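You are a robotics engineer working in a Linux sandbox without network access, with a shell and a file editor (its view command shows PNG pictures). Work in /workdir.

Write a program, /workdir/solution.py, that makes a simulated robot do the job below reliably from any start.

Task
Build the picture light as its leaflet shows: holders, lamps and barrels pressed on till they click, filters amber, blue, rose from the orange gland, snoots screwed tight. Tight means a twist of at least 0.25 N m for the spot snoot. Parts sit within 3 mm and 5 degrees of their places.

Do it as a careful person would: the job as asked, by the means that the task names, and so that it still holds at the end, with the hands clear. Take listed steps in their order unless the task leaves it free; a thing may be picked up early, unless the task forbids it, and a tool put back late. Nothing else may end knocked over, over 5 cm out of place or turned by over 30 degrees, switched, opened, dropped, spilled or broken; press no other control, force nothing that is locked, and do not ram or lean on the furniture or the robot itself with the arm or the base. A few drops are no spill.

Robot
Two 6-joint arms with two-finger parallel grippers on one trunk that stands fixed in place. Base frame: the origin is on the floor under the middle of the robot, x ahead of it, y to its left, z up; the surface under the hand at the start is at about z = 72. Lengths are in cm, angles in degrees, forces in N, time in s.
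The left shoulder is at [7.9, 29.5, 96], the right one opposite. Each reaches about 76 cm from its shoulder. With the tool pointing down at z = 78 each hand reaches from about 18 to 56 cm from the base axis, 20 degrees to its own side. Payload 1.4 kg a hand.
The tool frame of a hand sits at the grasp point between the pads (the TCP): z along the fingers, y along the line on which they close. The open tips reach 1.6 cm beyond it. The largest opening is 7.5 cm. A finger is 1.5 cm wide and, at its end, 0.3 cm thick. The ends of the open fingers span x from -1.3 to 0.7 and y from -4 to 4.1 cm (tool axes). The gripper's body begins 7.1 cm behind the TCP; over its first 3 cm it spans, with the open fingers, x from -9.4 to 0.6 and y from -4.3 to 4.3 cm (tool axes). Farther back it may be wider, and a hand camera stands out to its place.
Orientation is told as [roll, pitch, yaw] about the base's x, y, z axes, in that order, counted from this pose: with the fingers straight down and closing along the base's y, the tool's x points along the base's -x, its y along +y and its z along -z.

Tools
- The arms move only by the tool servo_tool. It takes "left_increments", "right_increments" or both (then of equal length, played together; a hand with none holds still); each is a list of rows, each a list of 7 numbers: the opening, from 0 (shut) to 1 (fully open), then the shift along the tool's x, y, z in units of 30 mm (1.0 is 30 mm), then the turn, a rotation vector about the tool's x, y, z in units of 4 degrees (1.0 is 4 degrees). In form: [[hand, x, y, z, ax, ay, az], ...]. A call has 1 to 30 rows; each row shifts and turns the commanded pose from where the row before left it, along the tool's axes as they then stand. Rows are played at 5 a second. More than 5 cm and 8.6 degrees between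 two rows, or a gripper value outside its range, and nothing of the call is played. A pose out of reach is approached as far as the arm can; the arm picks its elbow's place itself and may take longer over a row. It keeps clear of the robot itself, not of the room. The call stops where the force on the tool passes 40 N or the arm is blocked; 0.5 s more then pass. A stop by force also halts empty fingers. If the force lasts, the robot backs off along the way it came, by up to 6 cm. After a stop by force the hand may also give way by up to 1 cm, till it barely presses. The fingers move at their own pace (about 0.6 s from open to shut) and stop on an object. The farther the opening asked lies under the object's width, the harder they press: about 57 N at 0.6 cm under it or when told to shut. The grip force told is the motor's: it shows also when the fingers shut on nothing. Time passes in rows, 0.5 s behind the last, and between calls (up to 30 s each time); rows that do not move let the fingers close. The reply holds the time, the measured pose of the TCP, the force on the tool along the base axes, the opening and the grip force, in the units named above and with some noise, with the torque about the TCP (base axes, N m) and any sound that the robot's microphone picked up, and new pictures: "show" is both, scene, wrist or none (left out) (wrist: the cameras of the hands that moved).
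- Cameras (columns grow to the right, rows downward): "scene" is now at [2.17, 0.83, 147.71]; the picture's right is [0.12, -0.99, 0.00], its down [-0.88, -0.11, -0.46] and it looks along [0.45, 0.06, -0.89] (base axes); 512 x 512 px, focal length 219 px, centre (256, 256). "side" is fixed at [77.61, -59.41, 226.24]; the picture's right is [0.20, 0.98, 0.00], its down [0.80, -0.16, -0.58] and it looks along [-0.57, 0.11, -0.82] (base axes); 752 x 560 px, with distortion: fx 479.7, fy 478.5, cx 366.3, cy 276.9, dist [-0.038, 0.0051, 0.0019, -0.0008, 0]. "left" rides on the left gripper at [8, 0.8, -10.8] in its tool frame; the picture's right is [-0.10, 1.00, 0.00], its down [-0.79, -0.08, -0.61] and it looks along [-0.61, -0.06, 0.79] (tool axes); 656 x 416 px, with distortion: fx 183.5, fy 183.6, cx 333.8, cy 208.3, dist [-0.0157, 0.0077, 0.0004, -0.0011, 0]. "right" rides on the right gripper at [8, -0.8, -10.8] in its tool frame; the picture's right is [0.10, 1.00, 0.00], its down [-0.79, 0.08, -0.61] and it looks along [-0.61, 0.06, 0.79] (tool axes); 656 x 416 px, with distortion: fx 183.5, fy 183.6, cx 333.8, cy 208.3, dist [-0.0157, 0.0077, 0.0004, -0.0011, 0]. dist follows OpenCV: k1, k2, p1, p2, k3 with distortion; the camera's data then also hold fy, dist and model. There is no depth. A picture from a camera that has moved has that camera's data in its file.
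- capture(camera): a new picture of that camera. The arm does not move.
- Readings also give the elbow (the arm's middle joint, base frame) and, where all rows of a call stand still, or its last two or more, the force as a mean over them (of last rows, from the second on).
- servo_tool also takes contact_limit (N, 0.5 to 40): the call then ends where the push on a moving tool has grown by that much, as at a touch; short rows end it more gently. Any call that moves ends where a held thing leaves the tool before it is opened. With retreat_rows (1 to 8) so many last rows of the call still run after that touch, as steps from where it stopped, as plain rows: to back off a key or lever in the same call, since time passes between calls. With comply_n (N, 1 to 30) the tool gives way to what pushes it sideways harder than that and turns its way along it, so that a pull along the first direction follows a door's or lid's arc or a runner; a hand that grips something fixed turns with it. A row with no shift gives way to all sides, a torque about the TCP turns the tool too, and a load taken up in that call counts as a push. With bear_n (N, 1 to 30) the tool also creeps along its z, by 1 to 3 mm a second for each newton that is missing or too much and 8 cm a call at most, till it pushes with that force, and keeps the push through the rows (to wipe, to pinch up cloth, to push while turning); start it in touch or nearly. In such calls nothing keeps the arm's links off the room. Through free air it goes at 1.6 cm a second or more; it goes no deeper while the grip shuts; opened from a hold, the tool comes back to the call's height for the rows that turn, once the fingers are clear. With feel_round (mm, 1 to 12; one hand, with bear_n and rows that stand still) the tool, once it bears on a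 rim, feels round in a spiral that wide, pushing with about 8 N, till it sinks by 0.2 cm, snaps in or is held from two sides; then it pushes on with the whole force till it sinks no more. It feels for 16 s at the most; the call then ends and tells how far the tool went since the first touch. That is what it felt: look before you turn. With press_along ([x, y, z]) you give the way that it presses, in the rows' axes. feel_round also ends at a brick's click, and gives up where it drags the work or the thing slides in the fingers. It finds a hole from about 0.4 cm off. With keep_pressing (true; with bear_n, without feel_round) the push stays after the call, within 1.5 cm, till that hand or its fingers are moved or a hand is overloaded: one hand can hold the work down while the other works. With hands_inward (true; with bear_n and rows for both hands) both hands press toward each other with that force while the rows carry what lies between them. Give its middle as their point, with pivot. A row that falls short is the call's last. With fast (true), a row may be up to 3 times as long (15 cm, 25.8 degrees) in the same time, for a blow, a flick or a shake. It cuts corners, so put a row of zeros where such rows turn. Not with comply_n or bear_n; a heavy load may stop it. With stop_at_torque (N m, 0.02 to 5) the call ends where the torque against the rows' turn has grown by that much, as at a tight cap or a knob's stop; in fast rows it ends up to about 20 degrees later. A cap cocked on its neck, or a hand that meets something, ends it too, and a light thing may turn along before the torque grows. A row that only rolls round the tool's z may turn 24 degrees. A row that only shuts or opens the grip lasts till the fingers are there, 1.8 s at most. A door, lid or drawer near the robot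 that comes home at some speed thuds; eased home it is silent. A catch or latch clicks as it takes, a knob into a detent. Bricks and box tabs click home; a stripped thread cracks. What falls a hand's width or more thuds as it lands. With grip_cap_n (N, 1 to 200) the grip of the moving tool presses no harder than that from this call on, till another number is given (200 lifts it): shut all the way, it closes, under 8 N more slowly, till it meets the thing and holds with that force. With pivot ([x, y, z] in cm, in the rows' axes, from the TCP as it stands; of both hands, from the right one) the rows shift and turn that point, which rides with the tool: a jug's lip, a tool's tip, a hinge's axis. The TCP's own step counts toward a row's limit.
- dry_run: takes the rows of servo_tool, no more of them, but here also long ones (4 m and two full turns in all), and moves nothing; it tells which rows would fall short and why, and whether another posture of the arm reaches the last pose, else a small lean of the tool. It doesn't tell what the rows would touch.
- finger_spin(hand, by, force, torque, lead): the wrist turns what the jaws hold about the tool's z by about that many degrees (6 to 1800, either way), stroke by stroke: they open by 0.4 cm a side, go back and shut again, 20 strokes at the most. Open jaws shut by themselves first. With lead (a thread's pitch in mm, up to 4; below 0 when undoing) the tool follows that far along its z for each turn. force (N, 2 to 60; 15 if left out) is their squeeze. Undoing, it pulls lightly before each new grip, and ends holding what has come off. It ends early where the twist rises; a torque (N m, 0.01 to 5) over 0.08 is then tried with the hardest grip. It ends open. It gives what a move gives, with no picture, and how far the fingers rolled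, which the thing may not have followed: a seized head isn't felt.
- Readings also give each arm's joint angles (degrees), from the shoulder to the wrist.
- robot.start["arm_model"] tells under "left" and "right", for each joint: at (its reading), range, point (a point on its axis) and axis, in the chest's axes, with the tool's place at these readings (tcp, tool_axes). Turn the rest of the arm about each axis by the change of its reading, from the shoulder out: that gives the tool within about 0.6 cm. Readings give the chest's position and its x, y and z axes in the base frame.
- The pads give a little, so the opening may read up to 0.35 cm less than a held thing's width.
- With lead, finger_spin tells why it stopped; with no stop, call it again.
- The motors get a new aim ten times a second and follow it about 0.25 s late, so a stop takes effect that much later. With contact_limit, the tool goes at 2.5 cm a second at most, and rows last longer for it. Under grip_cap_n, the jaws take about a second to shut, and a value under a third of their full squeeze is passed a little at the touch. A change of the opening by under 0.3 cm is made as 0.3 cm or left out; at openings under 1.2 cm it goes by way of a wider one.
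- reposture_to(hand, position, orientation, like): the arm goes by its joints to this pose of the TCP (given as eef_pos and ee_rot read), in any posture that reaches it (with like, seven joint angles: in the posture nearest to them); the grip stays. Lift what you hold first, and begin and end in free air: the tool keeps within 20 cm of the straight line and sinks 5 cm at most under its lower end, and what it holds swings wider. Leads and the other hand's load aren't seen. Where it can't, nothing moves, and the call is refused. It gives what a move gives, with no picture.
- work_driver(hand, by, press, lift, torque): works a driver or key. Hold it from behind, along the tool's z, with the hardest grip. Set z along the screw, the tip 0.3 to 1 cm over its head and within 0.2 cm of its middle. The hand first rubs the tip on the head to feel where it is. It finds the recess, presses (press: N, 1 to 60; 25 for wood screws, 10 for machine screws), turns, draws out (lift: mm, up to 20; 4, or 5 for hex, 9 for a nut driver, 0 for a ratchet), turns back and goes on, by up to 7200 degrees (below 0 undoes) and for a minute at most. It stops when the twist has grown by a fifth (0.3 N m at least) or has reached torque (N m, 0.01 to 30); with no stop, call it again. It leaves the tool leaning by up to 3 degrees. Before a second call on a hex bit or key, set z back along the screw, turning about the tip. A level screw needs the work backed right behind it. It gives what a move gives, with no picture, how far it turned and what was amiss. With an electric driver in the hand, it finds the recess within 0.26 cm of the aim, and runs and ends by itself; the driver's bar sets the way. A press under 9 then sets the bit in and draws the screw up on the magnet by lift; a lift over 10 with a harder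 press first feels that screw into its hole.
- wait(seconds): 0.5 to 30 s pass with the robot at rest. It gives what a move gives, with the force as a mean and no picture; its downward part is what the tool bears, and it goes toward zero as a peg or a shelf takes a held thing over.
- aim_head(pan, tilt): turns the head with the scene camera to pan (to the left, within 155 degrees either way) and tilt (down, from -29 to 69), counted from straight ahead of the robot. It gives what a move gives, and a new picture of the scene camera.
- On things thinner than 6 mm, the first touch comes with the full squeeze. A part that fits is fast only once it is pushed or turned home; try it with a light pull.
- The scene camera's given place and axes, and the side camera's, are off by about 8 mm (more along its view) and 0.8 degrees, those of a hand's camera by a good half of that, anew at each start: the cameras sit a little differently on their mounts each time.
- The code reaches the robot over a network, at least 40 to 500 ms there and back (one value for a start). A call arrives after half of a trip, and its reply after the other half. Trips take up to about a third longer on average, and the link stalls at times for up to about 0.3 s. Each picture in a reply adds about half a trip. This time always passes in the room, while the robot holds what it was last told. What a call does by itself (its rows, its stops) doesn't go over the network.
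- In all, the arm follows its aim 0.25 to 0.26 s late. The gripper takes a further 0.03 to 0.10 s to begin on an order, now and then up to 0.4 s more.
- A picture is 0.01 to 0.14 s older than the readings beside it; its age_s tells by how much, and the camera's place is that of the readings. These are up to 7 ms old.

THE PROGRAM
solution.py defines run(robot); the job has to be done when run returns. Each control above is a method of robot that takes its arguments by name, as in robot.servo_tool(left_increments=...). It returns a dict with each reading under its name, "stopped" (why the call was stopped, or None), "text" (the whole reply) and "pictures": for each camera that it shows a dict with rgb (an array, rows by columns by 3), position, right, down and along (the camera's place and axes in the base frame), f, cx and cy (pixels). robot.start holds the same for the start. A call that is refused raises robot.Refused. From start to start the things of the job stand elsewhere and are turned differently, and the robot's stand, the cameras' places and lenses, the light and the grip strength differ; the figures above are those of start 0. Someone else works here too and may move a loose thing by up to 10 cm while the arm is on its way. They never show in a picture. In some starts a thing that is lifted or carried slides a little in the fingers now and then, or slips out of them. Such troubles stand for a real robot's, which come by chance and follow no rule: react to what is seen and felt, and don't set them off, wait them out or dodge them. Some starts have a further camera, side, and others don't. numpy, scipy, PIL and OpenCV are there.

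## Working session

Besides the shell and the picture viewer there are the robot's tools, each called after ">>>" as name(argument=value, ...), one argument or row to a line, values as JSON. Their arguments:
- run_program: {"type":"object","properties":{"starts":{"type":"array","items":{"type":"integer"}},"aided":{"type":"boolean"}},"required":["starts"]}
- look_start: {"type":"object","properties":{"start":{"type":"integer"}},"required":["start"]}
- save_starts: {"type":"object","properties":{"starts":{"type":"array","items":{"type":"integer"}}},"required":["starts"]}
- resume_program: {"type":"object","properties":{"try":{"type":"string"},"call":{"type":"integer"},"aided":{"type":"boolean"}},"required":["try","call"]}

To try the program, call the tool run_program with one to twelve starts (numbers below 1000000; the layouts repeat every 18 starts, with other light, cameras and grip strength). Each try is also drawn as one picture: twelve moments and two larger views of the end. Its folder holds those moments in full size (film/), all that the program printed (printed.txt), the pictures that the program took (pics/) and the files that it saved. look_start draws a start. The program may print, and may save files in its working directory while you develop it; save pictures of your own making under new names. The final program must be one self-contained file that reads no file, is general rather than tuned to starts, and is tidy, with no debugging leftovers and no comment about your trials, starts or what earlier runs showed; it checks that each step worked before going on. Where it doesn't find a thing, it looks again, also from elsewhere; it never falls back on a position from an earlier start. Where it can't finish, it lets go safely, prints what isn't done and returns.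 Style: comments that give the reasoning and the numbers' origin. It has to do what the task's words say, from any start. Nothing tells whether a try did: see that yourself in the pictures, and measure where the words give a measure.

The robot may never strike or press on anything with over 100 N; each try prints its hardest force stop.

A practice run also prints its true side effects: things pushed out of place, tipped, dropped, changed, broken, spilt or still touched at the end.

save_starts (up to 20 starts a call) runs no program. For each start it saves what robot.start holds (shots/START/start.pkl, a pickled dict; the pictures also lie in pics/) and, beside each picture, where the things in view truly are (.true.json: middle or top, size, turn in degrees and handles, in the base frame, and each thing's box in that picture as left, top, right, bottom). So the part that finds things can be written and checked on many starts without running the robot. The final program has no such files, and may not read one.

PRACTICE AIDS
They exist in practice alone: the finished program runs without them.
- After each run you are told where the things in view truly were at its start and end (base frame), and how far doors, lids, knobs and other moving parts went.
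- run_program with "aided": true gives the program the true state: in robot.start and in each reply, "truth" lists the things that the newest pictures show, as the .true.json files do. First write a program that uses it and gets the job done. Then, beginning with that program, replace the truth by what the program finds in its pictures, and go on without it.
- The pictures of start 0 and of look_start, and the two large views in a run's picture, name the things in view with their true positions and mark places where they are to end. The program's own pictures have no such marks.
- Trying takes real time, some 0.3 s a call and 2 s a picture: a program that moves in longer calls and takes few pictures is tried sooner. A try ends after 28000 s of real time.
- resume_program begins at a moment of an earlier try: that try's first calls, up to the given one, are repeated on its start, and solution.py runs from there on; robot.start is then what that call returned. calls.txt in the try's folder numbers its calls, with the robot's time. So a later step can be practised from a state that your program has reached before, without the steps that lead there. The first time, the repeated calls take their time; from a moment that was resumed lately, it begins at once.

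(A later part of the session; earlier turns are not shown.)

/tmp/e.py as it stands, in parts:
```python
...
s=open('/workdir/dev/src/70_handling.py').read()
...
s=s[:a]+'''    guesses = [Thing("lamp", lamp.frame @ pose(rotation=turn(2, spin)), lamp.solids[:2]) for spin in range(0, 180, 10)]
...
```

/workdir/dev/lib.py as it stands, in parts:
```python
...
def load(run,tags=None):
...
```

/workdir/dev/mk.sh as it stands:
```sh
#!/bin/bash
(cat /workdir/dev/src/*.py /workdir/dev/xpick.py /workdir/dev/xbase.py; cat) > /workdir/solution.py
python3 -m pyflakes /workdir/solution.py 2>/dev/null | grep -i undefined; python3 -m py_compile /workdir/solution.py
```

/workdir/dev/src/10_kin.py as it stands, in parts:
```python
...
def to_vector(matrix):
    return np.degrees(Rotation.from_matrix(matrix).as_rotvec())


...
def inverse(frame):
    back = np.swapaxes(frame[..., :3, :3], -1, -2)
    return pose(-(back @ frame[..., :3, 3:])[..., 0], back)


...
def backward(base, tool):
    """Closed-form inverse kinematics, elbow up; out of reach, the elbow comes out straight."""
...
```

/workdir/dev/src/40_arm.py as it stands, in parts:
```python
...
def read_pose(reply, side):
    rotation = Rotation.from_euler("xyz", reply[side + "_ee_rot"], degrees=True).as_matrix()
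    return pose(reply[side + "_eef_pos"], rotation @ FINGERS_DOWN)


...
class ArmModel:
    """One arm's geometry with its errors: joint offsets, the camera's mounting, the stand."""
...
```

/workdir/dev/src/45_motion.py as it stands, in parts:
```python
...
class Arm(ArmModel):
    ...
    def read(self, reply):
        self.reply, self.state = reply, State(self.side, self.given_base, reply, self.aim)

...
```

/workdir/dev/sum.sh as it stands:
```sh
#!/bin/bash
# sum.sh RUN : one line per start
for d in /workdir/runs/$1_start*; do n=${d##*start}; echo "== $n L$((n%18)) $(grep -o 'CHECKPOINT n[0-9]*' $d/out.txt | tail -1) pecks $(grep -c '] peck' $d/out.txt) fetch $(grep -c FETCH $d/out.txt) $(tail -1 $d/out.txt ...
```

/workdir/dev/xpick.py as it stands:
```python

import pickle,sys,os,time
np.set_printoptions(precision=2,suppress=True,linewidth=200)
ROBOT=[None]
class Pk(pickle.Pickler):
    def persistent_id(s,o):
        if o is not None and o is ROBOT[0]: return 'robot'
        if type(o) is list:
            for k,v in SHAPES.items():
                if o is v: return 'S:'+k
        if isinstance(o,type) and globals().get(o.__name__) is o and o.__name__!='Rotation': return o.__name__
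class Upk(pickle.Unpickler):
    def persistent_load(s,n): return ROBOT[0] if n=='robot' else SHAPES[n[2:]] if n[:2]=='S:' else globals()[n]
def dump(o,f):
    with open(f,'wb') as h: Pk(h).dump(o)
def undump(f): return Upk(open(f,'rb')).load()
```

>>> run_program(
  starts=[45,46,47,48,49,50,51,52,53],
  aided=true,
)

```text
start 45: the program ran to its end; ended at 1116 s after 403 calls; force stops 0; side effects: none; picture: runs/040_start45/film.png
truly, at the start (base frame, cm): ceiling bar middle [54.6, 1.8, 74.5], turned -92.0 degrees; amber filter middle [39.5, -14.9, 73.9], turned -96.0 degrees; blue filter middle [65.9, -14.3, 73.9], turned -70.0 degrees; rose filter middle [39.7, 9.6, 73.9], turned 74.0 degrees; lamp holder middle [38.3, -47.5, 75.0], turned -92.0 degrees; spot lamp middle [44.0, 23.6, 75.0], turned -17.0 degrees; spot barrel middle [39.7, -26.3, 75.7], turned -97.0 degrees; spot snoot middle [42.3, 37.4, 75.0], turned -132.0 degrees; lamp holder middle [58.5, -21.6, 76.2], turned -178.0 degrees; spot lamp middle [37.8, 23.5, 75.0], turned -18.0 degrees; spot barrel middle [43.6, -6.7, 75.7], turned 28.0 degrees; spot snoot middle [56.6, 36.6, 75.0], turned 124.0 degrees; lamp holder middle [49.0, -20.1, 76.2], turned -176.0 degrees; spot lamp middle [62.6, 12.8, 75.0], turned -164.0 degrees; spot barrel middle [63.8, 1.5, 75.7], turned -52.0 degrees; spot snoot middle [64.8, 19.9, 75.0], turned -12.0 degrees
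truly, at the end (base frame, cm): ceiling bar middle [47.7, -3.0, 74.5], turned -94.0 degrees; amber filter middle [39.5, -14.9, 73.9], turned -96.0 degrees; blue filter middle [44.8, 16.3, 73.9], turned -20.0 degrees; rose filter middle [39.7, 9.6, 73.9], turned 74.0 degrees; lamp holder middle [61.8, -23.4, 76.2], turned 46.0 degrees; spot lamp middle [44.0, 23.6, 75.0], turned -17.0 degrees; spot barrel middle [39.7, -26.3, 75.7], turned -97.0 degrees; spot snoot middle [42.3, 37.4, 75.0], turned -132.0 degrees; lamp holder middle [46.9, -14.9, 77.7], turned -94.0 degrees; spot lamp middle [37.8, 23.5, 75.0], turned -18.0 degrees; spot barrel middle [41.6, -7.0, 75.7], turned 14.0 degrees; spot snoot middle [56.6, 36.6, 75.0], turned 124.0 degrees; lamp holder middle [48.4, 7.1, 77.7], turned 87.0 degrees; spot lamp middle [62.6, 12.8, 75.0], turned -164.0 degrees; spot barrel middle [42.1, 1.8, 75.7], turned -86.0 degrees; spot snoot middle [64.8, 19.9, 75.0], turned -12.0 degrees

start 46: the program ran to its end; ended at 833 s after 383 calls; force stops 0; side effects: none; picture: runs/040_start46/film.png
truly, at the start (base frame, cm): ceiling bar middle [39.5, 7.9, 74.5], turned -90.0 degrees; amber filter middle [23.0, 6.9, 73.9], turned 177.0 degrees; blue filter middle [47.5, 18.7, 73.9], turned -180.0 degrees; rose filter middle [29.9, 2.5, 73.9], turned 20.0 degrees; lamp holder middle [25.0, -11.2, 76.2], turned -117.0 degrees; spot lamp middle [28.7, 23.9, 75.0], turned 149.0 degrees; spot barrel middle [51.1, -14.8, 75.7], turned 175.0 degrees; spot snoot middle [23.3, 41.5, 75.0], turned 145.0 degrees; lamp holder middle [41.1, -36.5, 73.9], turned -153.0 degrees; spot lamp middle [20.3, 32.7, 73.9], turned -180.0 degrees; spot barrel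 middle [52.2, -34.4, 75.2], turned 104.0 degrees; spot snoot middle [38.4, 44.4, 75.0], turned -76.0 degrees; lamp holder middle [46.7, -19.9, 75.1], turned -23.0 degrees; spot lamp middle [50.0, 24.9, 75.0], turned 95.0 degrees; spot barrel middle [47.8, 4.8, 75.7], turned -158.0 degrees; spot snoot middle [46.2, 41.6, 75.0], turned -180.0 degrees
truly, at the end (base frame, cm): ceiling bar middle [38.0, -7.1, 75.2], turned -39.0 degrees; amber filter middle [19.5, 3.7, 73.3], turned -176.0 degrees; blue filter middle [47.5, 18.7, 73.9], turned -180.0 degrees; rose filter middle [29.1, -6.3, 74.3], turned -37.0 degrees; lamp holder middle [47.6, -14.0, 78.3], turned -38.0 degrees; spot lamp middle [28.8, 23.9, 75.0], turned 149.0 degrees; spot barrel middle [53.2, -20.2, 75.7], turned -141.0 degrees; spot snoot middle [23.3, 41.5, 75.0], turned 145.0 degrees; lamp holder middle [41.1, -36.5, 73.9], turned -153.0 degrees; spot lamp middle [20.3, 32.7, 73.9], turned -180.0 degrees; spot barrel middle [52.2, -34.4, 75.2], turned 103.0 degrees; spot snoot middle [38.4, 44.4, 75.0], turned -76.0 degrees; lamp holder middle [29.5, -11.8, 76.2], turned -90.0 degrees; spot lamp middle [50.0, 24.9, 75.0], turned 95.0 degrees; spot barrel middle [47.8, 4.8, 75.7], turned -158.0 degrees; spot snoot middle [46.2, 41.6, 75.0], turned -180.0 degrees

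start 47: the program ran to its end; ended at 1294 s after 605 calls; force stops 0; side effects: none; picture: runs/040_start47/film.png
truly, at the start (base frame, cm): ceiling bar middle [43.9, -2.3, 74.5], turned -88.0 degrees; amber filter middle [32.4, -8.0, 73.9], turned -178.0 degrees; blue filter middle [29.7, -16.3, 73.9], turned -144.0 degrees; rose filter middle [31.7, 14.5, 73.9], turned 29.0 degrees; lamp holder middle [37.2, -45.3, 73.9], turned -8.0 degrees; spot lamp middle [31.3, 6.4, 75.0], turned 43.0 degrees; spot barrel middle [28.4, -29.4, 75.7], turned 45.0 degrees; spot snoot middle [30.5, 32.6, 75.0], turned -179.0 degrees; lamp holder middle [53.3, -23.8, 76.2], turned 130.0 degrees; spot lamp middle [40.6, 19.4, 75.0], turned 120.0 degrees; spot barrel middle [43.1, -24.3, 75.7], turned -160.0 degrees; spot snoot middle [40.0, 32.7, 75.0], turned -179.0 degrees; lamp holder middle [50.7, -36.1, 76.3], turned -89.0 degrees; spot lamp middle [52.5, 12.3, 75.0], turned -106.0 degrees; spot barrel middle [54.9, -8.3, 75.7], turned 50.0 degrees; spot snoot middle [52.7, 19.5, 75.0], turned 11.0 degrees
truly, at the end (base frame, cm): ceiling bar middle [41.9, -2.7, 74.5], turned -83.0 degrees; amber filter middle [32.4, -8.0, 73.9], turned -178.0 degrees; blue filter middle [28.8, -15.5, 73.9], turned -146.0 degrees; rose filter middle [31.7, 14.5, 73.9], turned 29.0 degrees; lamp holder middle [31.2, -17.5, 76.3], turned 148.0 degrees; spot lamp middle [31.3, 6.4, 75.0], turned 43.0 degrees; spot barrel middle [28.4, -29.4, 75.7], turned 45.0 degrees; spot snoot middle [30.5, 32.6, 75.0], turned -179.0 degrees; lamp holder middle [42.0, -3.5, 77.6], turned 97.0 degrees; spot lamp middle [40.6, 19.4, 75.0], turned 120.0 degrees; spot barrel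 middle [43.1, -24.3, 75.7], turned -160.0 degrees; spot snoot middle [40.0, 32.7, 75.0], turned -179.0 degrees; lamp holder middle [43.2, -14.5, 77.7], turned -84.0 degrees; spot lamp middle [52.5, 12.3, 75.0], turned -106.0 degrees; spot barrel middle [54.9, -8.3, 75.7], turned 50.0 degrees; spot snoot middle [52.7, 19.5, 75.0], turned 11.0 degrees

start 48: the program ran to its end; ended at 2428 s after 1189 calls; force stops 0; side effects: light snoot1 is still touched; picture: runs/040_start48/film.png
truly, at the start (base frame, cm): ceiling bar middle [44.9, 1.0, 74.5], turned -89.0 degrees; amber filter middle [55.2, 4.7, 73.9], turned 18.0 degrees; blue filter middle [27.9, -3.3, 73.9], turned -94.0 degrees; rose filter middle [35.6, 14.9, 73.9], turned 169.0 degrees; lamp holder middle [33.7, -34.7, 76.3], turned -89.0 degrees; spot lamp middle [56.6, 14.5, 75.0], turned -44.0 degrees; spot barrel middle [31.2, -24.7, 75.7], turned 172.0 degrees; spot snoot middle [31.8, 36.5, 75.0], turned -10.0 degrees; lamp holder middle [47.5, -49.9, 75.0], turned 109.0 degrees; spot lamp middle [28.8, 10.0, 75.0], turned 48.0 degrees; spot barrel middle [43.2, -24.1, 75.7], turned -35.0 degrees; spot snoot middle [40.8, 41.3, 74.7], turned -121.0 degrees; lamp holder middle [53.7, -25.8, 76.2], turned -103.0 degrees; spot lamp middle [56.5, 24.6, 75.0], turned -86.0 degrees; spot barrel middle [56.4, -17.2, 75.7], turned 49.0 degrees; spot snoot middle [54.7, 34.6, 75.0], turned -141.0 degrees
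truly, at the end (base frame, cm): ceiling bar middle [45.0, 0.9, 74.5], turned -89.0 degrees; amber filter middle [44.3, 11.2, 84.8], turned 87.0 degrees; blue filter middle [45.4, 0.0, 84.7], turned -29.0 degrees; rose filter middle [45.2, -11.0, 84.7], turned 135.0 degrees; lamp holder middle [45.2, -11.0, 77.6], turned -89.0 degrees; spot lamp middle [44.5, 11.1, 81.5], turned -88.0 degrees; spot barrel middle [44.5, 11.1, 82.2], turned -139.0 degrees; spot snoot middle [44.3, 11.2, 85.7], turned 158.0 degrees; lamp holder middle [44.7, 11.0, 77.7], turned 91.0 degrees; spot lamp middle [45.2, -11.0, 81.4], turned -86.0 degrees; spot barrel middle [45.2, -11.0, 82.1], turned -18.0 degrees; spot snoot middle [45.1, -0.1, 93.3], turned 96.0 degrees; lamp holder middle [45.1, 0.0, 77.7], turned -89.0 degrees; spot lamp middle [45.2, 0.0, 81.5], turned -88.0 degrees; spot barrel middle [45.2, 0.0, 82.1], turned 36.0 degrees; spot snoot middle [54.7, 34.6, 75.0], turned -141.0 degrees

start 49: the program ran to its end; ended at 928 s after 499 calls; force stops 0; side effects: light lamp0 is still touched; picture: runs/040_start49/film.png
truly, at the start (base frame, cm): ceiling bar middle [38.5, -3.4, 74.5], turned -93.0 degrees; amber filter middle [31.0, -2.8, 73.9], turned 9.0 degrees; blue filter middle [23.7, -12.5, 73.9], turned 44.0 degrees; rose filter middle [29.8, 16.7, 73.9], turned -92.0 degrees; lamp holder middle [24.8, -38.2, 76.3], turned -93.0 degrees; spot lamp middle [23.8, 26.3, 75.0], turned 52.0 degrees; spot barrel middle [23.0, -23.8, 75.7], turned 20.0 degrees; spot snoot middle [31.7, 32.5, 75.0], turned -95.0 degrees; lamp holder middle [34.2, -38.6, 76.3], turned -93.0 degrees; spot lamp middle [49.1, 33.6, 75.0], turned 42.0 degrees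; spot barrel middle [39.9, -28.5, 75.7], turned -159.0 degrees; spot snoot middle [41.8, 28.1, 75.0], turned -5.0 degrees; lamp holder middle [44.4, -49.0, 73.9], turned 10.0 degrees; spot lamp middle [46.8, 21.3, 75.1], turned -93.0 degrees; spot barrel middle [47.6, -14.8, 75.7], turned 130.0 degrees; spot snoot middle [49.7, 8.3, 75.0], turned -39.0 degrees
truly, at the end (base frame, cm): ceiling bar middle [38.5, -3.4, 74.5], turned -93.0 degrees; amber filter middle [31.0, -2.8, 73.9], turned 9.0 degrees; blue filter middle [23.7, -12.5, 73.9], turned 44.0 degrees; rose filter middle [29.8, 16.7, 73.9], turned -92.0 degrees; lamp holder middle [38.5, -4.3, 77.6], turned -93.0 degrees; spot lamp middle [39.3, 6.6, 88.5], turned 110.0 degrees; spot barrel middle [23.0, -23.8, 75.7], turned 20.0 degrees; spot snoot middle [31.7, 32.5, 75.0], turned -95.0 degrees; lamp holder middle [37.9, -15.3, 77.6], turned -92.0 degrees; spot lamp middle [38.5, -4.3, 81.4], turned -93.0 degrees; spot barrel middle [39.9, -28.5, 75.7], turned -159.0 degrees; spot snoot middle [41.8, 28.1, 75.0], turned -5.0 degrees; lamp holder middle [39.0, 6.7, 77.6], turned 87.0 degrees; spot lamp middle [46.8, 21.3, 75.1], turned -93.0 degrees; spot barrel middle [47.6, -14.8, 75.7], turned 130.0 degrees; spot snoot middle [49.7, 8.3, 75.0], turned -39.0 degrees

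start 50: the program ran to its end; ended at 966 s after 465 calls; force stops 0; side effects: light lamp0 is still touched; picture: runs/040_start50/film.png
truly, at the start (base frame, cm): ceiling bar middle [45.2, 0.9, 74.5], turned -89.0 degrees; amber filter middle [55.9, -11.4, 73.9], turned -169.0 degrees; blue filter middle [32.0, -7.0, 73.9], turned -155.0 degrees; rose filter middle [32.1, 4.8, 73.9], turned 67.0 degrees; lamp holder middle [29.6, -39.3, 76.2], turned -67.0 degrees; spot lamp middle [30.9, 17.8, 75.0], turned -66.0 degrees; spot barrel middle [32.8, -19.7, 75.7], turned -69.0 degrees; spot snoot middle [33.3, 37.4, 75.0], turned -2.0 degrees; lamp holder middle [45.4, -44.0, 73.9], turned -32.0 degrees; spot lamp middle [55.4, 43.5, 73.3], turned -168.0 degrees; spot barrel middle [38.2, -28.4, 75.7], turned -32.0 degrees; spot snoot middle [41.7, 40.7, 74.8], turned 90.0 degrees; lamp holder middle [57.4, -23.7, 76.2], turned -63.0 degrees; spot lamp middle [55.2, 12.3, 75.0], turned 106.0 degrees; spot barrel middle [56.5, 3.4, 75.7], turned -85.0 degrees; spot snoot middle [55.7, 19.6, 75.0], turned -95.0 degrees
truly, at the end (base frame, cm): ceiling bar middle [41.3, 0.1, 74.5], turned -82.0 degrees; amber filter middle [55.9, -11.4, 73.9], turned -169.0 degrees; blue filter middle [32.0, -7.0, 73.9], turned -155.0 degrees; rose filter middle [32.0, 4.8, 73.9], turned 67.0 degrees; lamp holder middle [42.9, -11.7, 77.7], turned -81.0 degrees; spot lamp middle [39.5, 10.2, 88.3], turned -2.0 degrees; spot barrel middle [32.8, -19.7, 75.7], turned -69.0 degrees; spot snoot middle [33.3, 37.4, 75.0], turned -2.0 degrees; lamp holder middle [39.9, 10.1, 77.6], turned 97.0 degrees; spot lamp middle [55.4, 43.5, 73.3], turned -168.0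 degrees; spot barrel middle [38.2, -28.4, 75.7], turned -32.0 degrees; spot snoot middle [41.7, 40.8, 74.8], turned 90.0 degrees; lamp holder middle [41.4, -0.8, 77.6], turned -82.0 degrees; spot lamp middle [55.2, 12.3, 75.0], turned 106.0 degrees; spot barrel middle [56.5, 3.4, 75.7], turned -85.0 degrees; spot snoot middle [55.7, 19.6, 75.0], turned -95.0 degrees

start 51: the program ran to its end; ended at 1223 s after 601 calls; force stops 0; side effects: none; picture: runs/040_start51/film.png
truly, at the start (base frame, cm): ceiling bar middle [35.6, -2.1, 74.5], turned -91.0 degrees; amber filter middle [47.0, -17.3, 73.9], turned -99.0 degrees; blue filter middle [19.2, -2.7, 73.9], turned -129.0 degrees; rose filter middle [47.6, 15.2, 73.9], turned -168.0 degrees; lamp holder middle [22.8, -37.2, 76.3], turned -91.0 degrees; spot lamp middle [25.2, 12.8, 75.0], turned 79.0 degrees; spot barrel middle [22.1, -24.4, 75.7], turned 128.0 degrees; spot snoot middle [24.4, 31.8, 75.0], turned 179.0 degrees; lamp holder middle [34.4, -56.5, 74.6], turned 169.0 degrees; spot lamp middle [29.3, 1.3, 75.0], turned 0.0 degrees; spot barrel middle [32.6, -24.2, 75.7], turned -47.0 degrees; spot snoot middle [33.2, 33.8, 75.0], turned 171.0 degrees; lamp holder middle [41.8, -37.6, 76.3], turned -91.0 degrees; spot lamp middle [35.8, 26.2, 75.0], turned -154.0 degrees; spot barrel middle [43.1, -28.2, 75.7], turned 118.0 degrees; spot snoot middle [42.2, 35.9, 75.0], turned 115.0 degrees
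truly, at the end (base frame, cm): ceiling bar middle [35.6, -2.1, 74.5], turned -91.0 degrees; amber filter middle [47.0, -17.3, 73.9], turned -99.0 degrees; blue filter middle [19.2, -2.7, 73.9], turned -129.0 degrees; rose filter middle [47.6, 15.2, 73.9], turned -168.0 degrees; lamp holder middle [35.6, -3.0, 77.6], turned -91.0 degrees; spot lamp middle [25.2, 12.8, 75.0], turned 79.0 degrees; spot barrel middle [22.1, -24.4, 75.7], turned 128.0 degrees; spot snoot middle [24.4, 31.8, 75.0], turned 179.0 degrees; lamp holder middle [30.4, 8.6, 76.7], turned -173.0 degrees; spot lamp middle [29.3, 1.3, 75.0], turned 0.0 degrees; spot barrel middle [32.6, -24.2, 75.7], turned -47.0 degrees; spot snoot middle [33.2, 33.8, 75.0], turned 171.0 degrees; lamp holder middle [35.4, -14.0, 77.6], turned -91.0 degrees; spot lamp middle [35.8, 26.2, 75.0], turned -154.0 degrees; spot barrel middle [43.4, -28.1, 75.7], turned 117.0 degrees; spot snoot middle [42.2, 35.9, 75.0], turned 115.0 degrees

start 52: the program ran to its end; ended at 935 s after 340 calls; force stops 0; side effects: none; picture: runs/040_start52/film.png
truly, at the start (base frame, cm): ceiling bar middle [40.7, 6.0, 74.5], turned -92.0 degrees; amber filter middle [28.6, 1.8, 73.9], turned -167.0 degrees; blue filter middle [26.0, -9.6, 73.9], turned 64.0 degrees; rose filter middle [49.9, 1.4, 73.9], turned -96.0 degrees; lamp holder middle [27.7, -29.0, 76.3], turned -92.0 degrees; spot lamp middle [30.6, 22.8, 75.0], turned -72.0 degrees; spot barrel middle [30.3, -20.5, 75.7], turned -17.0 degrees; spot snoot middle [26.8, 38.8, 75.0], turned -157.0 degrees; lamp holder middle [51.5, -7.5, 76.2], turned 46.0 degrees; spot lamp middle [31.4, 13.9, 75.0], turned -155.0 degrees; spot barrel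 middle [37.4, -20.3, 75.7], turned -92.0 degrees; spot snoot middle [40.2, 46.0, 74.8], turned -32.0 degrees; lamp holder middle [54.7, -38.3, 73.9], turned 149.0 degrees; spot lamp middle [46.3, 35.5, 75.0], turned -117.0 degrees; spot barrel middle [46.8, -16.3, 75.7], turned -146.0 degrees; spot snoot middle [49.2, 12.2, 75.0], turned -20.0 degrees
truly, at the end (base frame, cm): ceiling bar middle [40.8, 6.0, 74.5], turned -92.0 degrees; amber filter middle [28.6, 1.8, 73.9], turned -167.0 degrees; blue filter middle [26.0, -9.6, 73.9], turned 64.0 degrees; rose filter middle [49.9, 1.4, 73.9], turned -96.0 degrees; lamp holder middle [40.4, -5.8, 77.7], turned -91.0 degrees; spot lamp middle [30.6, 22.8, 75.0], turned -72.0 degrees; spot barrel middle [30.3, -20.5, 75.7], turned -17.0 degrees; spot snoot middle [26.8, 38.8, 75.0], turned -157.0 degrees; lamp holder middle [40.8, 5.2, 77.7], turned 88.0 degrees; spot lamp middle [31.4, 13.9, 75.0], turned -155.0 degrees; spot barrel middle [37.4, -20.3, 75.7], turned -92.0 degrees; spot snoot middle [40.2, 46.0, 74.8], turned -32.0 degrees; lamp holder middle [54.7, -38.3, 73.9], turned 149.0 degrees; spot lamp middle [46.3, 35.5, 75.0], turned -117.0 degrees; spot barrel middle [46.8, -16.3, 75.7], turned -146.0 degrees; spot snoot middle [49.2, 12.2, 75.0], turned -20.0 degrees

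start 53: the program ran to its end; ended at 698 s after 322 calls; force stops 0; side effects: light holder2 is still touched; picture: runs/040_start53/film.png
truly, at the start (base frame, cm): ceiling bar middle [46.0, 10.9, 74.5], turned -90.0 degrees; amber filter middle [29.7, 9.8, 73.9], turned -45.0 degrees; blue filter middle [38.1, -1.8, 73.9], turned 19.0 degrees; rose filter middle [34.0, 19.9, 73.9], turned -90.0 degrees; lamp holder middle [30.1, -34.7, 74.6], turned -97.0 degrees; spot lamp middle [30.2, 45.9, 75.0], turned -153.0 degrees; spot barrel middle [38.5, -12.4, 75.7], turned -46.0 degrees; spot snoot middle [35.5, 27.9, 75.0], turned -62.0 degrees; lamp holder middle [40.2, -34.3, 74.6], turned 92.0 degrees; spot lamp middle [57.1, 30.4, 75.0], turned 102.0 degrees; spot barrel middle [54.7, -31.5, 75.3], turned 22.0 degrees; spot snoot middle [41.6, 47.3, 75.0], turned 120.0 degrees; lamp holder middle [57.9, -5.6, 76.2], turned -108.0 degrees; spot lamp middle [54.2, 11.5, 75.0], turned 34.0 degrees; spot barrel middle [51.4, -18.1, 75.7], turned -125.0 degrees; spot snoot middle [51.6, 42.1, 75.0], turned 153.0 degrees
truly, at the end (base frame, cm): ceiling bar middle [35.2, 13.0, 75.3], turned -91.0 degrees; amber filter middle [28.6, 9.7, 73.9], turned -47.0 degrees; blue filter middle [38.2, -1.6, 74.0], turned 24.0 degrees; rose filter middle [29.0, 19.5, 73.9], turned -110.0 degrees; lamp holder middle [30.1, -34.7, 74.6], turned -97.0 degrees; spot lamp middle [30.2, 45.9, 75.0], turned -153.0 degrees; spot barrel middle [38.5, -12.4, 75.7], turned -46.0 degrees; spot snoot middle [28.6, 27.6, 75.0], turned -86.0 degrees; lamp holder middle [40.2, -34.3, 74.6], turned 92.0 degrees; spot lamp middle [52.9, 26.9, 75.0], turned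 148.0 degrees; spot barrel middle [54.7, -31.5, 75.3], turned 22.0 degrees; spot snoot middle [41.6, 47.3, 75.0], turned 120.0 degrees; lamp holder middle [35.7, 5.6, 80.0], turned -112.0 degrees; spot lamp middle [54.2, 11.5, 75.0], turned 34.0 degrees; spot barrel middle [51.4, -18.1, 75.7], turned -125.0 degrees; spot snoot middle [51.6, 42.1, 75.0], turned 153.0 degrees
```

```bash
cd /workdir; dev/sum.sh 040
```

```text
== 45 L9 CHECKPOINT n2 pecks 3 fetch 10 [403 1116s] real 2620 cpu 546
[102 195s] RESULT holder t180 e0.2 dt-0 MISSING []
[153 311s] TROUBLE the holder is not where it was
[322 745s] TROUBLE stopped in row 5 (right hand): the arm was blocked; the commanded pose is now the measured one
[327 762s] TROUBLE the bar is not where it was
[337 780s] TROUBLE the bar was not found again
[338 817s]   | servo_tool heard: pop
[347 831s] TROUBLE the bar was not found again
[357 883s] TROUBLE the bar was not found again
[366 929s] TROUBLE the bar was not found again
[375 975s] TROUBLE the bar was not found again
[384 1021s] TROUBLE the bar was not found again
[393 1067s] TROUBLE the bar was not found again
[393 1067s] GAVE UP holder
== 46 L10 CHECKPOINT n1 pecks 4 fetch 5 [383 833s] real 2175 cpu 471
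[175 319s] RESULT snoot t0 e0.4 dt0 | barrel t20 e0.4 dt-2 | holder t68 e0.2 dt-0 | holder t68 e0.3 dt-0 MISSING ['lamp']
[243 475s] TROUBLE stopped in row 5 (right hand): the arm was blocked; the commanded pose is now the measured one
[259 516s] TROUBLE stopped in row 5 (right hand): the arm was blocked; the commanded pose is now the measured one
[295 600s] TROUBLE stopped in row 5 (right hand): the arm was blocked; the commanded pose is now the measured one
[301 616s] TROUBLE something lies under the holder
[309 629s] TROUBLE stopped in row 8 (right hand): the force on the tool changed by as much as was asked; the commanded pose now lies on the row's line
[315 640s] TROUBLE something lies under the holder
[321 652s] TROUBLE something lies under the holder
[343 693s] TROUBLE the bar is not where it was
[353 716s] TROUBLE the bar was not found again
[357 757s] TROUBLE the bar was not found again
[357 757s] GAVE UP holder
== 47 L11 CHECKPOINT n2 pecks 4 fetch 10 [605 1294s] real 2968 cpu 822
[91 141s] RESULT holder t68 e0.4 dt-0 MISSING []
[185 342s] TROUBLE stopped in row 5 (right hand): the arm was blocked; the commanded pose is now the measured one
[205 399s] TROUBLE stopped in row 6 (right hand): the held thing left the tool; the commanded pose is now the measured one
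[262 546s] TROUBLE stopped in row 5 (left hand): the held thing left the tool; the commanded pose is now the measured one
[339 708s] TROUBLE no holder was found
[384 785s] TROUBLE no holder was found
[430 858s] TROUBLE no holder was found
[503 1018s] TROUBLE the bar is not where it was
[518 1068s] TROUBLE the holder does not show in the fingers
[535 1104s] TROUBLE the holder is not where it was
[602 1291s]   | servo_tool heard: thud
[604 1292s] TROUBLE stopped in row 6 (right hand): the held thing left the tool; the commanded pose is now the measured one
[605 1294s] GAVE UP holder
== 48 L12 CHECKPOINT n13 pecks 92 fetch 17 [1189 2428s] real 5238 cpu 503
[164 348s] RESULT snoot t20 e0.3 dt0 | holder t180 e0.3 dt-0 MISSING []
[220 461s] TROUBLE stopped in row 5 (right hand): the arm was blocked; the commanded pose is now the measured one
[258 563s] TROUBLE no clear way leads there
[465 1006s] TROUBLE stopped in row 5 (left hand): the arm was blocked; the commanded pose is now the measured one
[603 1262s] TROUBLE a straight way leaves the arm's reach
[681 1399s] TROUBLE the blue filter does not lie in its barrel
[876 1747s] TROUBLE the snoot does not find its socket
[1188 2424s] TROUBLE the snoot does not find its socket
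  File "solution.py", line 2433, in run
  File "solution.py", line 2511, in main
  File "solution.py", line 2500, in job
    if not st.carry_out(): note('GAVE UP',st.kind);empty_hands(st);return
  File "solution.py", line 2330, in carry_out
  File "solution.py", line 2489, in after_step
== 49 L13 CHECKPOINT n4 pecks 52 fetch 6 [499 928s] real 1913 cpu 207
[91 144s] RESULT holder t68 e0.3 dt-0 MISSING []
[367 703s] TROUBLE the lamp does not find its socket
[498 924s] TROUBLE the lamp does not find its socket
[499 928s] TROUBLE the lamp can be neither mounted nor put down
[499 928s] TROUBLE the lamp can be neither mounted nor put down
[499 928s] TROUBLE the lamp can be neither mounted nor put down
[499 928s] TROUBLE the lamp can be neither mounted nor put down
[499 928s] TROUBLE the lamp can be neither mounted nor put down
[499 928s] TROUBLE the lamp can be neither mounted nor put down
[499 928s] TROUBLE the lamp can be neither mounted nor put down
[499 928s] TROUBLE the lamp can be neither mounted nor put down
[499 928s] GAVE UP lamp
== 50 L14 CHECKPOINT n3 pecks 30 fetch 5 [465 966s] real 2569 cpu 377
[111 206s] RESULT snoot t24 e0.3 dt-3 | holder t69 e0.3 dt-1 | lamp t68 e0.2 dt-0 MISSING []
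[141 268s] TROUBLE stopped in row 5 (right hand): the arm was blocked; the commanded pose is now the measured one
[183 356s] TROUBLE stopped in row 5 (right hand): the arm was blocked; the commanded pose is now the measured one
[219 436s] TROUBLE stopped in row 5 (right hand): the arm was blocked; the commanded pose is now the measured one
[224 460s] TROUBLE the bar is not where it was
[234 474s] TROUBLE the bar was not found again
[244 516s] TROUBLE the bar was not found again
[246 555s]   | servo_tool heard: pop
[316 710s] TROUBLE a straight way leaves the arm's reach
[464 962s] TROUBLE the lamp does not find its socket
[465 966s] TROUBLE the lamp can be neither mounted nor put down
[465 966s] TROUBLE the lamp can be neither mounted nor put down
[465 966s] TROUBLE the lamp can be neither mounted nor put down
[465 966s] TROUBLE the lamp can be neither mounted nor put down
== 51 L15 CHECKPOINT n2 pecks 7 fetch 6 [601 1223s] real 2832 cpu 793
[91 146s] RESULT holder t95 e0.4 dt-3 MISSING []
[153 292s] TROUBLE no clear way leads there
[217 443s] TROUBLE stopped in row 4 (right hand): the arm was blocked; the commanded pose is now the measured one
[239 494s] TROUBLE stopped in row 4 (right hand): the arm was blocked; the commanded pose is now the measured one
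[260 534s] TROUBLE stopped in row 6 (left hand): the held thing left the tool; the commanded pose is now the measured one
[326 637s] TROUBLE no holder was found
[381 753s] TROUBLE no holder was found
[436 870s] TROUBLE no holder was found
[491 989s] TROUBLE no holder was found
[546 1106s] TROUBLE no holder was found
[601 1223s] TROUBLE no holder was found
[601 1223s] GAVE UP holder
== 52 L16 CHECKPOINT n2 pecks 4 fetch 11 [340 935s] real 2247 cpu 586
[111 191s] RESULT holder t68 e0.4 dt-0 | snoot t24 e0.2 dt-1 MISSING []
[175 319s] TROUBLE stopped in row 5 (right hand): the arm was blocked; the commanded pose is now the measured one
[195 368s] TROUBLE no hand can get at the holder
[214 442s] TROUBLE no hand can get at the holder
[232 510s] TROUBLE no hand can get at the holder
[250 578s] TROUBLE no hand can get at the holder
[268 650s] TROUBLE no hand can get at the holder
[286 720s] TROUBLE no hand can get at the holder
[304 789s] TROUBLE no hand can get at the holder
[322 866s] TROUBLE no hand can get at the holder
[340 935s] TROUBLE no hand can get at the holder
[340 935s] GAVE UP holder
== 53 L17  pecks 2 fetch 2 [322 698s] real 2148 cpu 473
[175 340s] RESULT barrel t24 e0.2 dt-2 | holder t92 e0.3 dt0 | holder t92 e0.2 dt0 MISSING ['lamp']
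[202 409s] TROUBLE stopped in row 5 (right hand): the arm was blocked; the commanded pose is now the measured one
[218 433s] TROUBLE stopped in row 5 (right hand): the arm was blocked; the commanded pose is now the measured one
[226 462s] TROUBLE stopped in row 13 (right hand): the force on the tool changed by as much as was asked; the commanded pose now lies on the row's lin
[234 473s] TROUBLE stopped in row 4 (right hand): the force on the tool changed by as much as was asked; the commanded pose now lies on the row's line
[237 480s]   | servo_tool heard: pop
[242 484s] TROUBLE stopped in row 7 (right hand): the force on the tool changed by as much as was asked; the commanded pose now lies on the row's line
[247 491s] TROUBLE something lies under the holder
[272 544s] TROUBLE the bar is not where it was
[281 555s] TROUBLE the bar was not found again
[290 597s] TROUBLE the bar was not found again
[299 638s] TROUBLE the bar was not found again
[299 638s] GAVE UP holder
```

```bash
cd /workdir; f(){ awk -F'[[ ]' -v a=$2 -v b=$3 '$2>=a&&$2<=b' runs/$1/out.txt | cut -c1-${4:-170}; echo; }; f 040_start47 165 215 | grep -v "hover\|reach "; f 040_start50 125 186| grep -v "hover\|reach "
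```

```text
[166 310s] held holder [0.76 0.69] lean 44.4 moved [-0.02  0.13  0.03]
[166 310s] MOUNT holder 0 cost 3.7 spin 180
[171 319s] held holder [0.88 0.8 ] lean 44.2 moved [-0.02 -0.01  0.02]
[171 319s] bar 0.98
[174 324s] held holder [0.83 0.76] lean 44.1 moved [-0.01 -0.    0.02]
[174 324s] bar 0.95
[179 332s] peck 0 aim [0. 0. 0.] reached [-2.22 -1.07 -0.61] chance 0.12 holder[43.5, 7.6, 78.6] y90 t3
[181 336s] straight [ 0.39 -0.47  0.  ] [-0.34 -0.03  0.79] [-2.03 -4.26  4.44]
[182 338s] press 14 [-0.7  -0.02  0.25] [ 1.82  1.57 10.99] False
[183 340s]   | servo_tool stopped in row 5 (right hand): the arm was blocked; the commanded pose is now the measured one
[185 342s] TROUBLE stopped in row 5 (right hand): the arm was blocked; the commanded pose is now the measured one
[186 346s] stop? 5.3 6.9 [ 50.16 -24.52  74.03] 68
[191 354s] held holder [0.64 0.84] lean 37.7 moved [-0.45 -0.05  0.47]
[192 358s] put down [-0.04 -0.17 -0.34]
[195 361s] seen 1 0.75 [-0.01  0.05 -0.06] [-0.05  0.01  0.18]
[195 361s] FETCH holder [ 50.12 -27.41  75.09] tilt 67 slot 0 right cost 4.4 lean 25.0 width 4.9
[199 385s] seen 1 0.77 [-0.01 -0.04 -0.06] [-0.01  0.    0.12]
[202 395s] width 4.9
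[203 397s]   | servo_tool stopped in row 6 (right hand): the held thing left the tool; the commanded pose is now the measured one
[205 399s] TROUBLE stopped in row 6 (right hand): the held thing left the tool; the commanded pose is now the measured one

[126 244s] held holder [0.89 0.76] lean 4.2 moved [-0.03  0.05 -0.04]
[126 244s] bar 0.98
[129 248s] held holder [0.88 0.78] lean 4.1 moved [-0.   -0.02  0.06]
[129 248s] bar 0.99
[133 256s] peck 0 aim [ 0.  0. -0.] reached [-0.39  0.57 -0.42] chance 0.24 holder[45.3, -11.1, 78.8] y-87 t4
[134 258s] straight [ 0.26  0.13 -0.  ] [-0.05  0.01  1.07] [-5.47 -2.64  5.48]
[135 260s] press 14 [-0.11  0.01  1.02] [ 2.05  0.36 13.59] False
[136 261s] press 22 [-0.17  0.03  0.93] [ 1.05  0.04 20.26] False
[137 263s] press 28 [-0.34 -0.05  0.74] [ 0.54 -1.1  26.07] False
[138 264s] press 33 [-0.64 -0.16  0.29] [ 1.41 -0.96 29.86] False
[139 266s]   | servo_tool stopped in row 5 (right hand): the arm was blocked; the commanded pose is now the measured one
[141 268s] TROUBLE stopped in row 5 (right hand): the arm was blocked; the commanded pose is now the measured one
[142 272s] stop? 5.7 4.1 [ 48.07 -24.79  73.2 ] 0
[142 272s] MOUNT holder 2 cost 4.1 spin 180
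[146 292s] held holder [0.88 0.79] lean 3.9 moved [-0.02  0.02 -0.  ]
[146 292s] bar 0.99
[149 297s] held holder [0.86 0.77] lean 4.2 moved [0.02 0.   0.02]
[149 297s] bar 0.99
[150 299s] peck 0 aim [ 0.  0. -0.] reached [ 0.93  0.28 -2.22] chance 0.59 holder[45.4, -11.1, 78.6] y-87 t4
[151 302s] straight [-0.23 -0.32  0.  ] [ 0.07 -0.    0.56] [-5.53 -2.7   4.23]
[152 303s] press 14 [-0.   -0.01  0.28] [ 0.3   0.32 10.87] False
[153 305s]   | servo_tool heard: snap
[153 305s] press 22 [-0.07  0.03 -0.14] [ 0.82  0.44 18.18] True
[154 307s] unloaded [0.07 0.02 0.03] [-0.97  0.06  1.64]
[156 311s] CHECKPOINT n1 call 156
[156 311s] FETCH holder [ 57.8  -24.59  76.01] tilt 0 slot 1 right cost 0.6 lean 15.0 width 4.9
[160 316s] seen 1 0.66 [-0.08 -0.07 -0.02] [-0.04  0.01  2.45]
[163 327s] width 4.84
[165 329s] held holder [0.85 0.86] lean 14.1 moved [-0.15 -0.12  0.05]
[165 329s] MOUNT holder 1 cost 0.2 spin 180
[169 333s] held holder [0.94 0.84] lean 14.0 moved [-0.01 -0.01  0.  ]
[169 333s] bar 0.97
[172 338s] held holder [0.9  0.83] lean 14.0 moved [-0.   -0.02  0.01]
[172 338s] bar 0.96
[175 344s] peck 0 aim [0.  0.4 0. ] reached [ 0.32  1.67 -0.92] chance 0.16 holder[45.1, 0.0, 78.7] y-88 t4
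[177 348s] straight [ 0.48 -0.41  0.  ] [-0.16 -0.03  1.06] [-5.39 -4.32  6.14]
[178 350s] press 14 [-0.2  -0.09  1.03] [ 1.8   0.93 13.89] False
[179 351s] press 22 [-0.34 -0.14  0.85] [ 1.43  0.54 21.42] False
[180 353s] press 28 [-0.61 -0.27  0.57] [-0.94 -0.67 26.57] False
[181 354s]   | servo_tool stopped in row 5 (right hand): the arm was blocked; the commanded pose is now the measured one
[183 356s] TROUBLE stopped in row 5 (right hand): the arm was blocked; the commanded pose is now the measured one
[184 361s] stop? 5.8 4.2 [ 48.07 -24.79  73.2 ] 0
[184 361s] MOUNT holder 1 cost 4.2 spin 180
```

```bash
cd /workdir; cat > dev/t43.py <<'E'
exec(open('/workdir/dev/lib.py').read())
import re
rows=[]
for d in sorted(glob.glob('/workdir/runs/040_start*')):
    log=pickle.load(open(d+'/log.pkl','rb'));st=log[0]['rep'];A={s:ArmModel(s,st) for s in('left','right')}
    for i,e in enumerate(log):
        if e['fn']=='servo_tool':
            side='left' if 'left_increments' in e['kw'] else 'right';r=e['rep'];R=read_pose(r,side);aim=e['aim'][side];s=inverse(R)@aim
            dp=np.linalg.norm(s[:3,3]);da=np.linalg.norm(to_vector(s[:3,:3]));b='blocked' in (r['stopped'] or '')
            if b or dp>4: rows.append((b,d[-2:],i,round(dp,1),round(da,1),np.round(backward(A[side].given_base,aim)-backward(A[side].given_base,R),0),np.round(r[side+'_contact_force']),'snap' in r['text'],(r['stopped'] or '')[11:16]))
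for r in rows:
    if r[0]: print(*r[1:])
print('not blocked, largest');N=[r for r in rows if not r[0]]
for r in sorted(N,key=lambda r:-r[3])[:10]+sorted(N,key=lambda r:-r[4])[:8]: print(*r[1:])
E
OMP_NUM_THREADS=1 python3 dev/t43.py
```

```text
45 320 15.6 26.8 [ 0.  8.  5. 13. -4. -0.] [0. 1. 5.] True row 5
46 241 15.4 25.9 [ 0. 12.  6.  8.  5.  0.] [-0.  2.  7.] False row 5
46 257 15.6 26.3 [ 0. 11.  7.  8.  5. -0.] [-1.  2.  6.] False row 5
46 293 16.2 27.4 [-0.  9.  5. 12.  8.  0.] [0. 2. 3.] False row 5
47 183 14.3 25.1 [ 0.  8.  4. 12.  8. -0.] [-1. -0.  4.] False row 5
48 218 13.4 20.5 [ 0. 11.  6.  3. -1.  0.] [1. 0. 7.] False row 5
48 463 16.8 32.9 [ 0. 11.  8. 14.  5. -0.] [1. 0. 4.] False row 5
50 139 11.1 12.0 [ 0. 11.  6. -5. -2.  0.] [ 1. -0.  4.] False row 5
50 181 13.3 19.3 [ 0. 11.  6.  2.  1. -0.] [0. 2. 6.] False row 5
50 217 17.0 28.4 [-0. 10.  6. 11.  7. -0.] [3. 2. 4.] True row 5
51 215 14.7 21.3 [-0. 12.  8.  2. -1.  0.] [-0.  1.  6.] False row 4
51 237 15.1 23.1 [ 0. 12.  7.  4. -2.  0.] [0. 0. 6.] False row 4
52 173 14.0 21.5 [-0. 11.  6.  4.  0. -0.] [-0.  0.  6.] False row 5
53 200 16.1 27.1 [-0.  9.  5. 13.  1.  1.] [1. 0. 4.] False row 5
53 216 14.4 26.1 [-0.  7.  5. 14. -0. -0.] [ 0. -1.  4.] True row 5
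not blocked, largest
47 602 29.1 16.1 [ 30.  39. -38. -12.  -9. -44.] [-0. -0.  0.] False row 6
48 462 14.0 27.2 [ 0.  9.  6. 11.  4.  0.] [ 1. -1. 30.] False 
48 495 13.8 26.4 [-0.  9.  6. 11.  4.  0.] [ 1.  0. 30.] True 
50 216 13.0 21.2 [-0.  9.  4.  8.  5. -0.] [ 0. -0. 20.] False 
50 291 12.8 21.2 [-0. 10.  4.  7.  4. -0.] [-3. -5. 25.] True 
46 256 12.5 20.8 [-0.  9.  5.  6.  4. -0.] [ 2.  1. 27.] False 
46 240 12.4 20.6 [-0. 10.  5.  6.  4.  0.] [ 3.  3. 28.] False 
48 586 12.3 24.1 [ 0.  7.  5. 11. -8.  0.] [ 1.  1. 22.] True 
47 145 12.2 18.3 [ 0. 10.  6.  2.  0. -0.] [-1. -1. 30.] False 
51 236 12.2 18.7 [ 0. 10.  5.  3. -1. -0.] [-1. -0. 29.] False 
48 462 14.0 27.2 [ 0.  9.  6. 11.  4.  0.] [ 1. -1. 30.] False 
48 495 13.8 26.4 [-0.  9.  6. 11.  4.  0.] [ 1.  0. 30.] True 
48 586 12.3 24.1 [ 0.  7.  5. 11. -8.  0.] [ 1.  1. 22.] True 
48 308 11.7 22.9 [-0.  7.  4.  7. 13.  0.] [-1.  0. 24.] True 
48 461 12.0 22.9 [ 0.  8.  5. 10.  3.  0.] [ 1. -1. 26.] False 
48 494 11.8 22.3 [-0.  8.  5.  9.  4.  0.] [ 2. -1. 25.] False 
50 216 13.0 21.2 [-0.  9.  4.  8.  5. -0.] [ 0. -0. 20.] False 
50 291 12.8 21.2 [-0. 10.  4.  7.  4. -0.] [-3. -5. 25.] True 
```

```bash
cd /workdir; ls; ls dev dev/src; wc -l dev/src/*; cat dev/go.sh; cat dev/sum.sh
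```

```text
__pycache__
dev
pics
runs
shots
solution.py
start0
dev:
alltruth.pkl
alltruth.py
ba.pkl
ba.py
cloud.npy
det.py
edges_all.pkl
fake0.py
fitarm.py
free_all.pkl
geo1.pkl
geo1.py
go.sh
hist.py
kin.py
lagfit.py
lay.py
lay2.py
lib.py
m.png
m2.png
main_survey.py
mk.sh
mont.py
off.py
old
ortho.py
probe.pkl
probe2.pkl
scenes0.png
scenes1.png
sfm.py
shapes_fit.py
src
stiff.py
sub.py
sum.sh
t21.py
t22.py
t23.py
t24.py
t25.py
t26.py
t27.py
t30.py
t31.py
t32.py
t33.py
t34.py
t35.py
t36.py
t37.py
t38.py
t39.py
t40.py
t41.py
t42.py
t43.py
tagm.py
tracks.pkl
trunk0.pkl
trunk1.pkl
trunk2.pkl
undef.py
xbase.py
xdo.py
xpick.py

dev/src:
00_head.py
10_kin.py
20_solids.py
25_shapes.py
27_hand.py
30_view.py
32_fit.py
40_arm.py
45_motion.py
48_travel.py
50_calib.py
55_bench.py
60_plan.py
70_handling.py
75_mount.py
77_screw.py
80_survey.py
82_find.py
90_main.py
    13 dev/src/00_head.py
   148 dev/src/10_kin.py
   137 dev/src/20_solids.py
    40 dev/src/25_shapes.py
    40 dev/src/27_hand.py
   158 dev/src/30_view.py
    59 dev/src/32_fit.py
    62 dev/src/40_arm.py
   157 dev/src/45_motion.py
    88 dev/src/48_travel.py
   134 dev/src/50_calib.py
    75 dev/src/55_bench.py
   231 dev/src/60_plan.py
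   202 dev/src/70_handling.py
   230 dev/src/75_mount.py
   108 dev/src/77_screw.py
    53 dev/src/80_survey.py
   237 dev/src/82_find.py
   212 dev/src/90_main.py
  2384 total
#!/bin/bash
# go.sh [upto] [resume]
(cat /workdir/dev/xdo.py; echo "RESUME=${2:-None}"; echo "def main(robot,B,S): job(robot,B,S,${1:-7})") | /workdir/dev/mk.sh
#!/bin/bash
# sum.sh RUN : one line per start
for d in /workdir/runs/$1_start*; do n=${d##*start}; echo "== $n L$((n%18)) $(grep -o 'CHECKPOINT n[0-9]*' $d/out.txt | tail -1) pecks $(grep -c '] peck' $d/out.txt) fetch $(grep -c FETCH $d/out.txt) $(tail -1 $d/out.txt)"; grep -h "RESULT\|TROUBLE\|GAVE\|ALL DONE\|Error\|Refused\|File \|heard: [^s]" $d/out.txt | cut -c1-${2:-150} | head -${3:-14}; done
```

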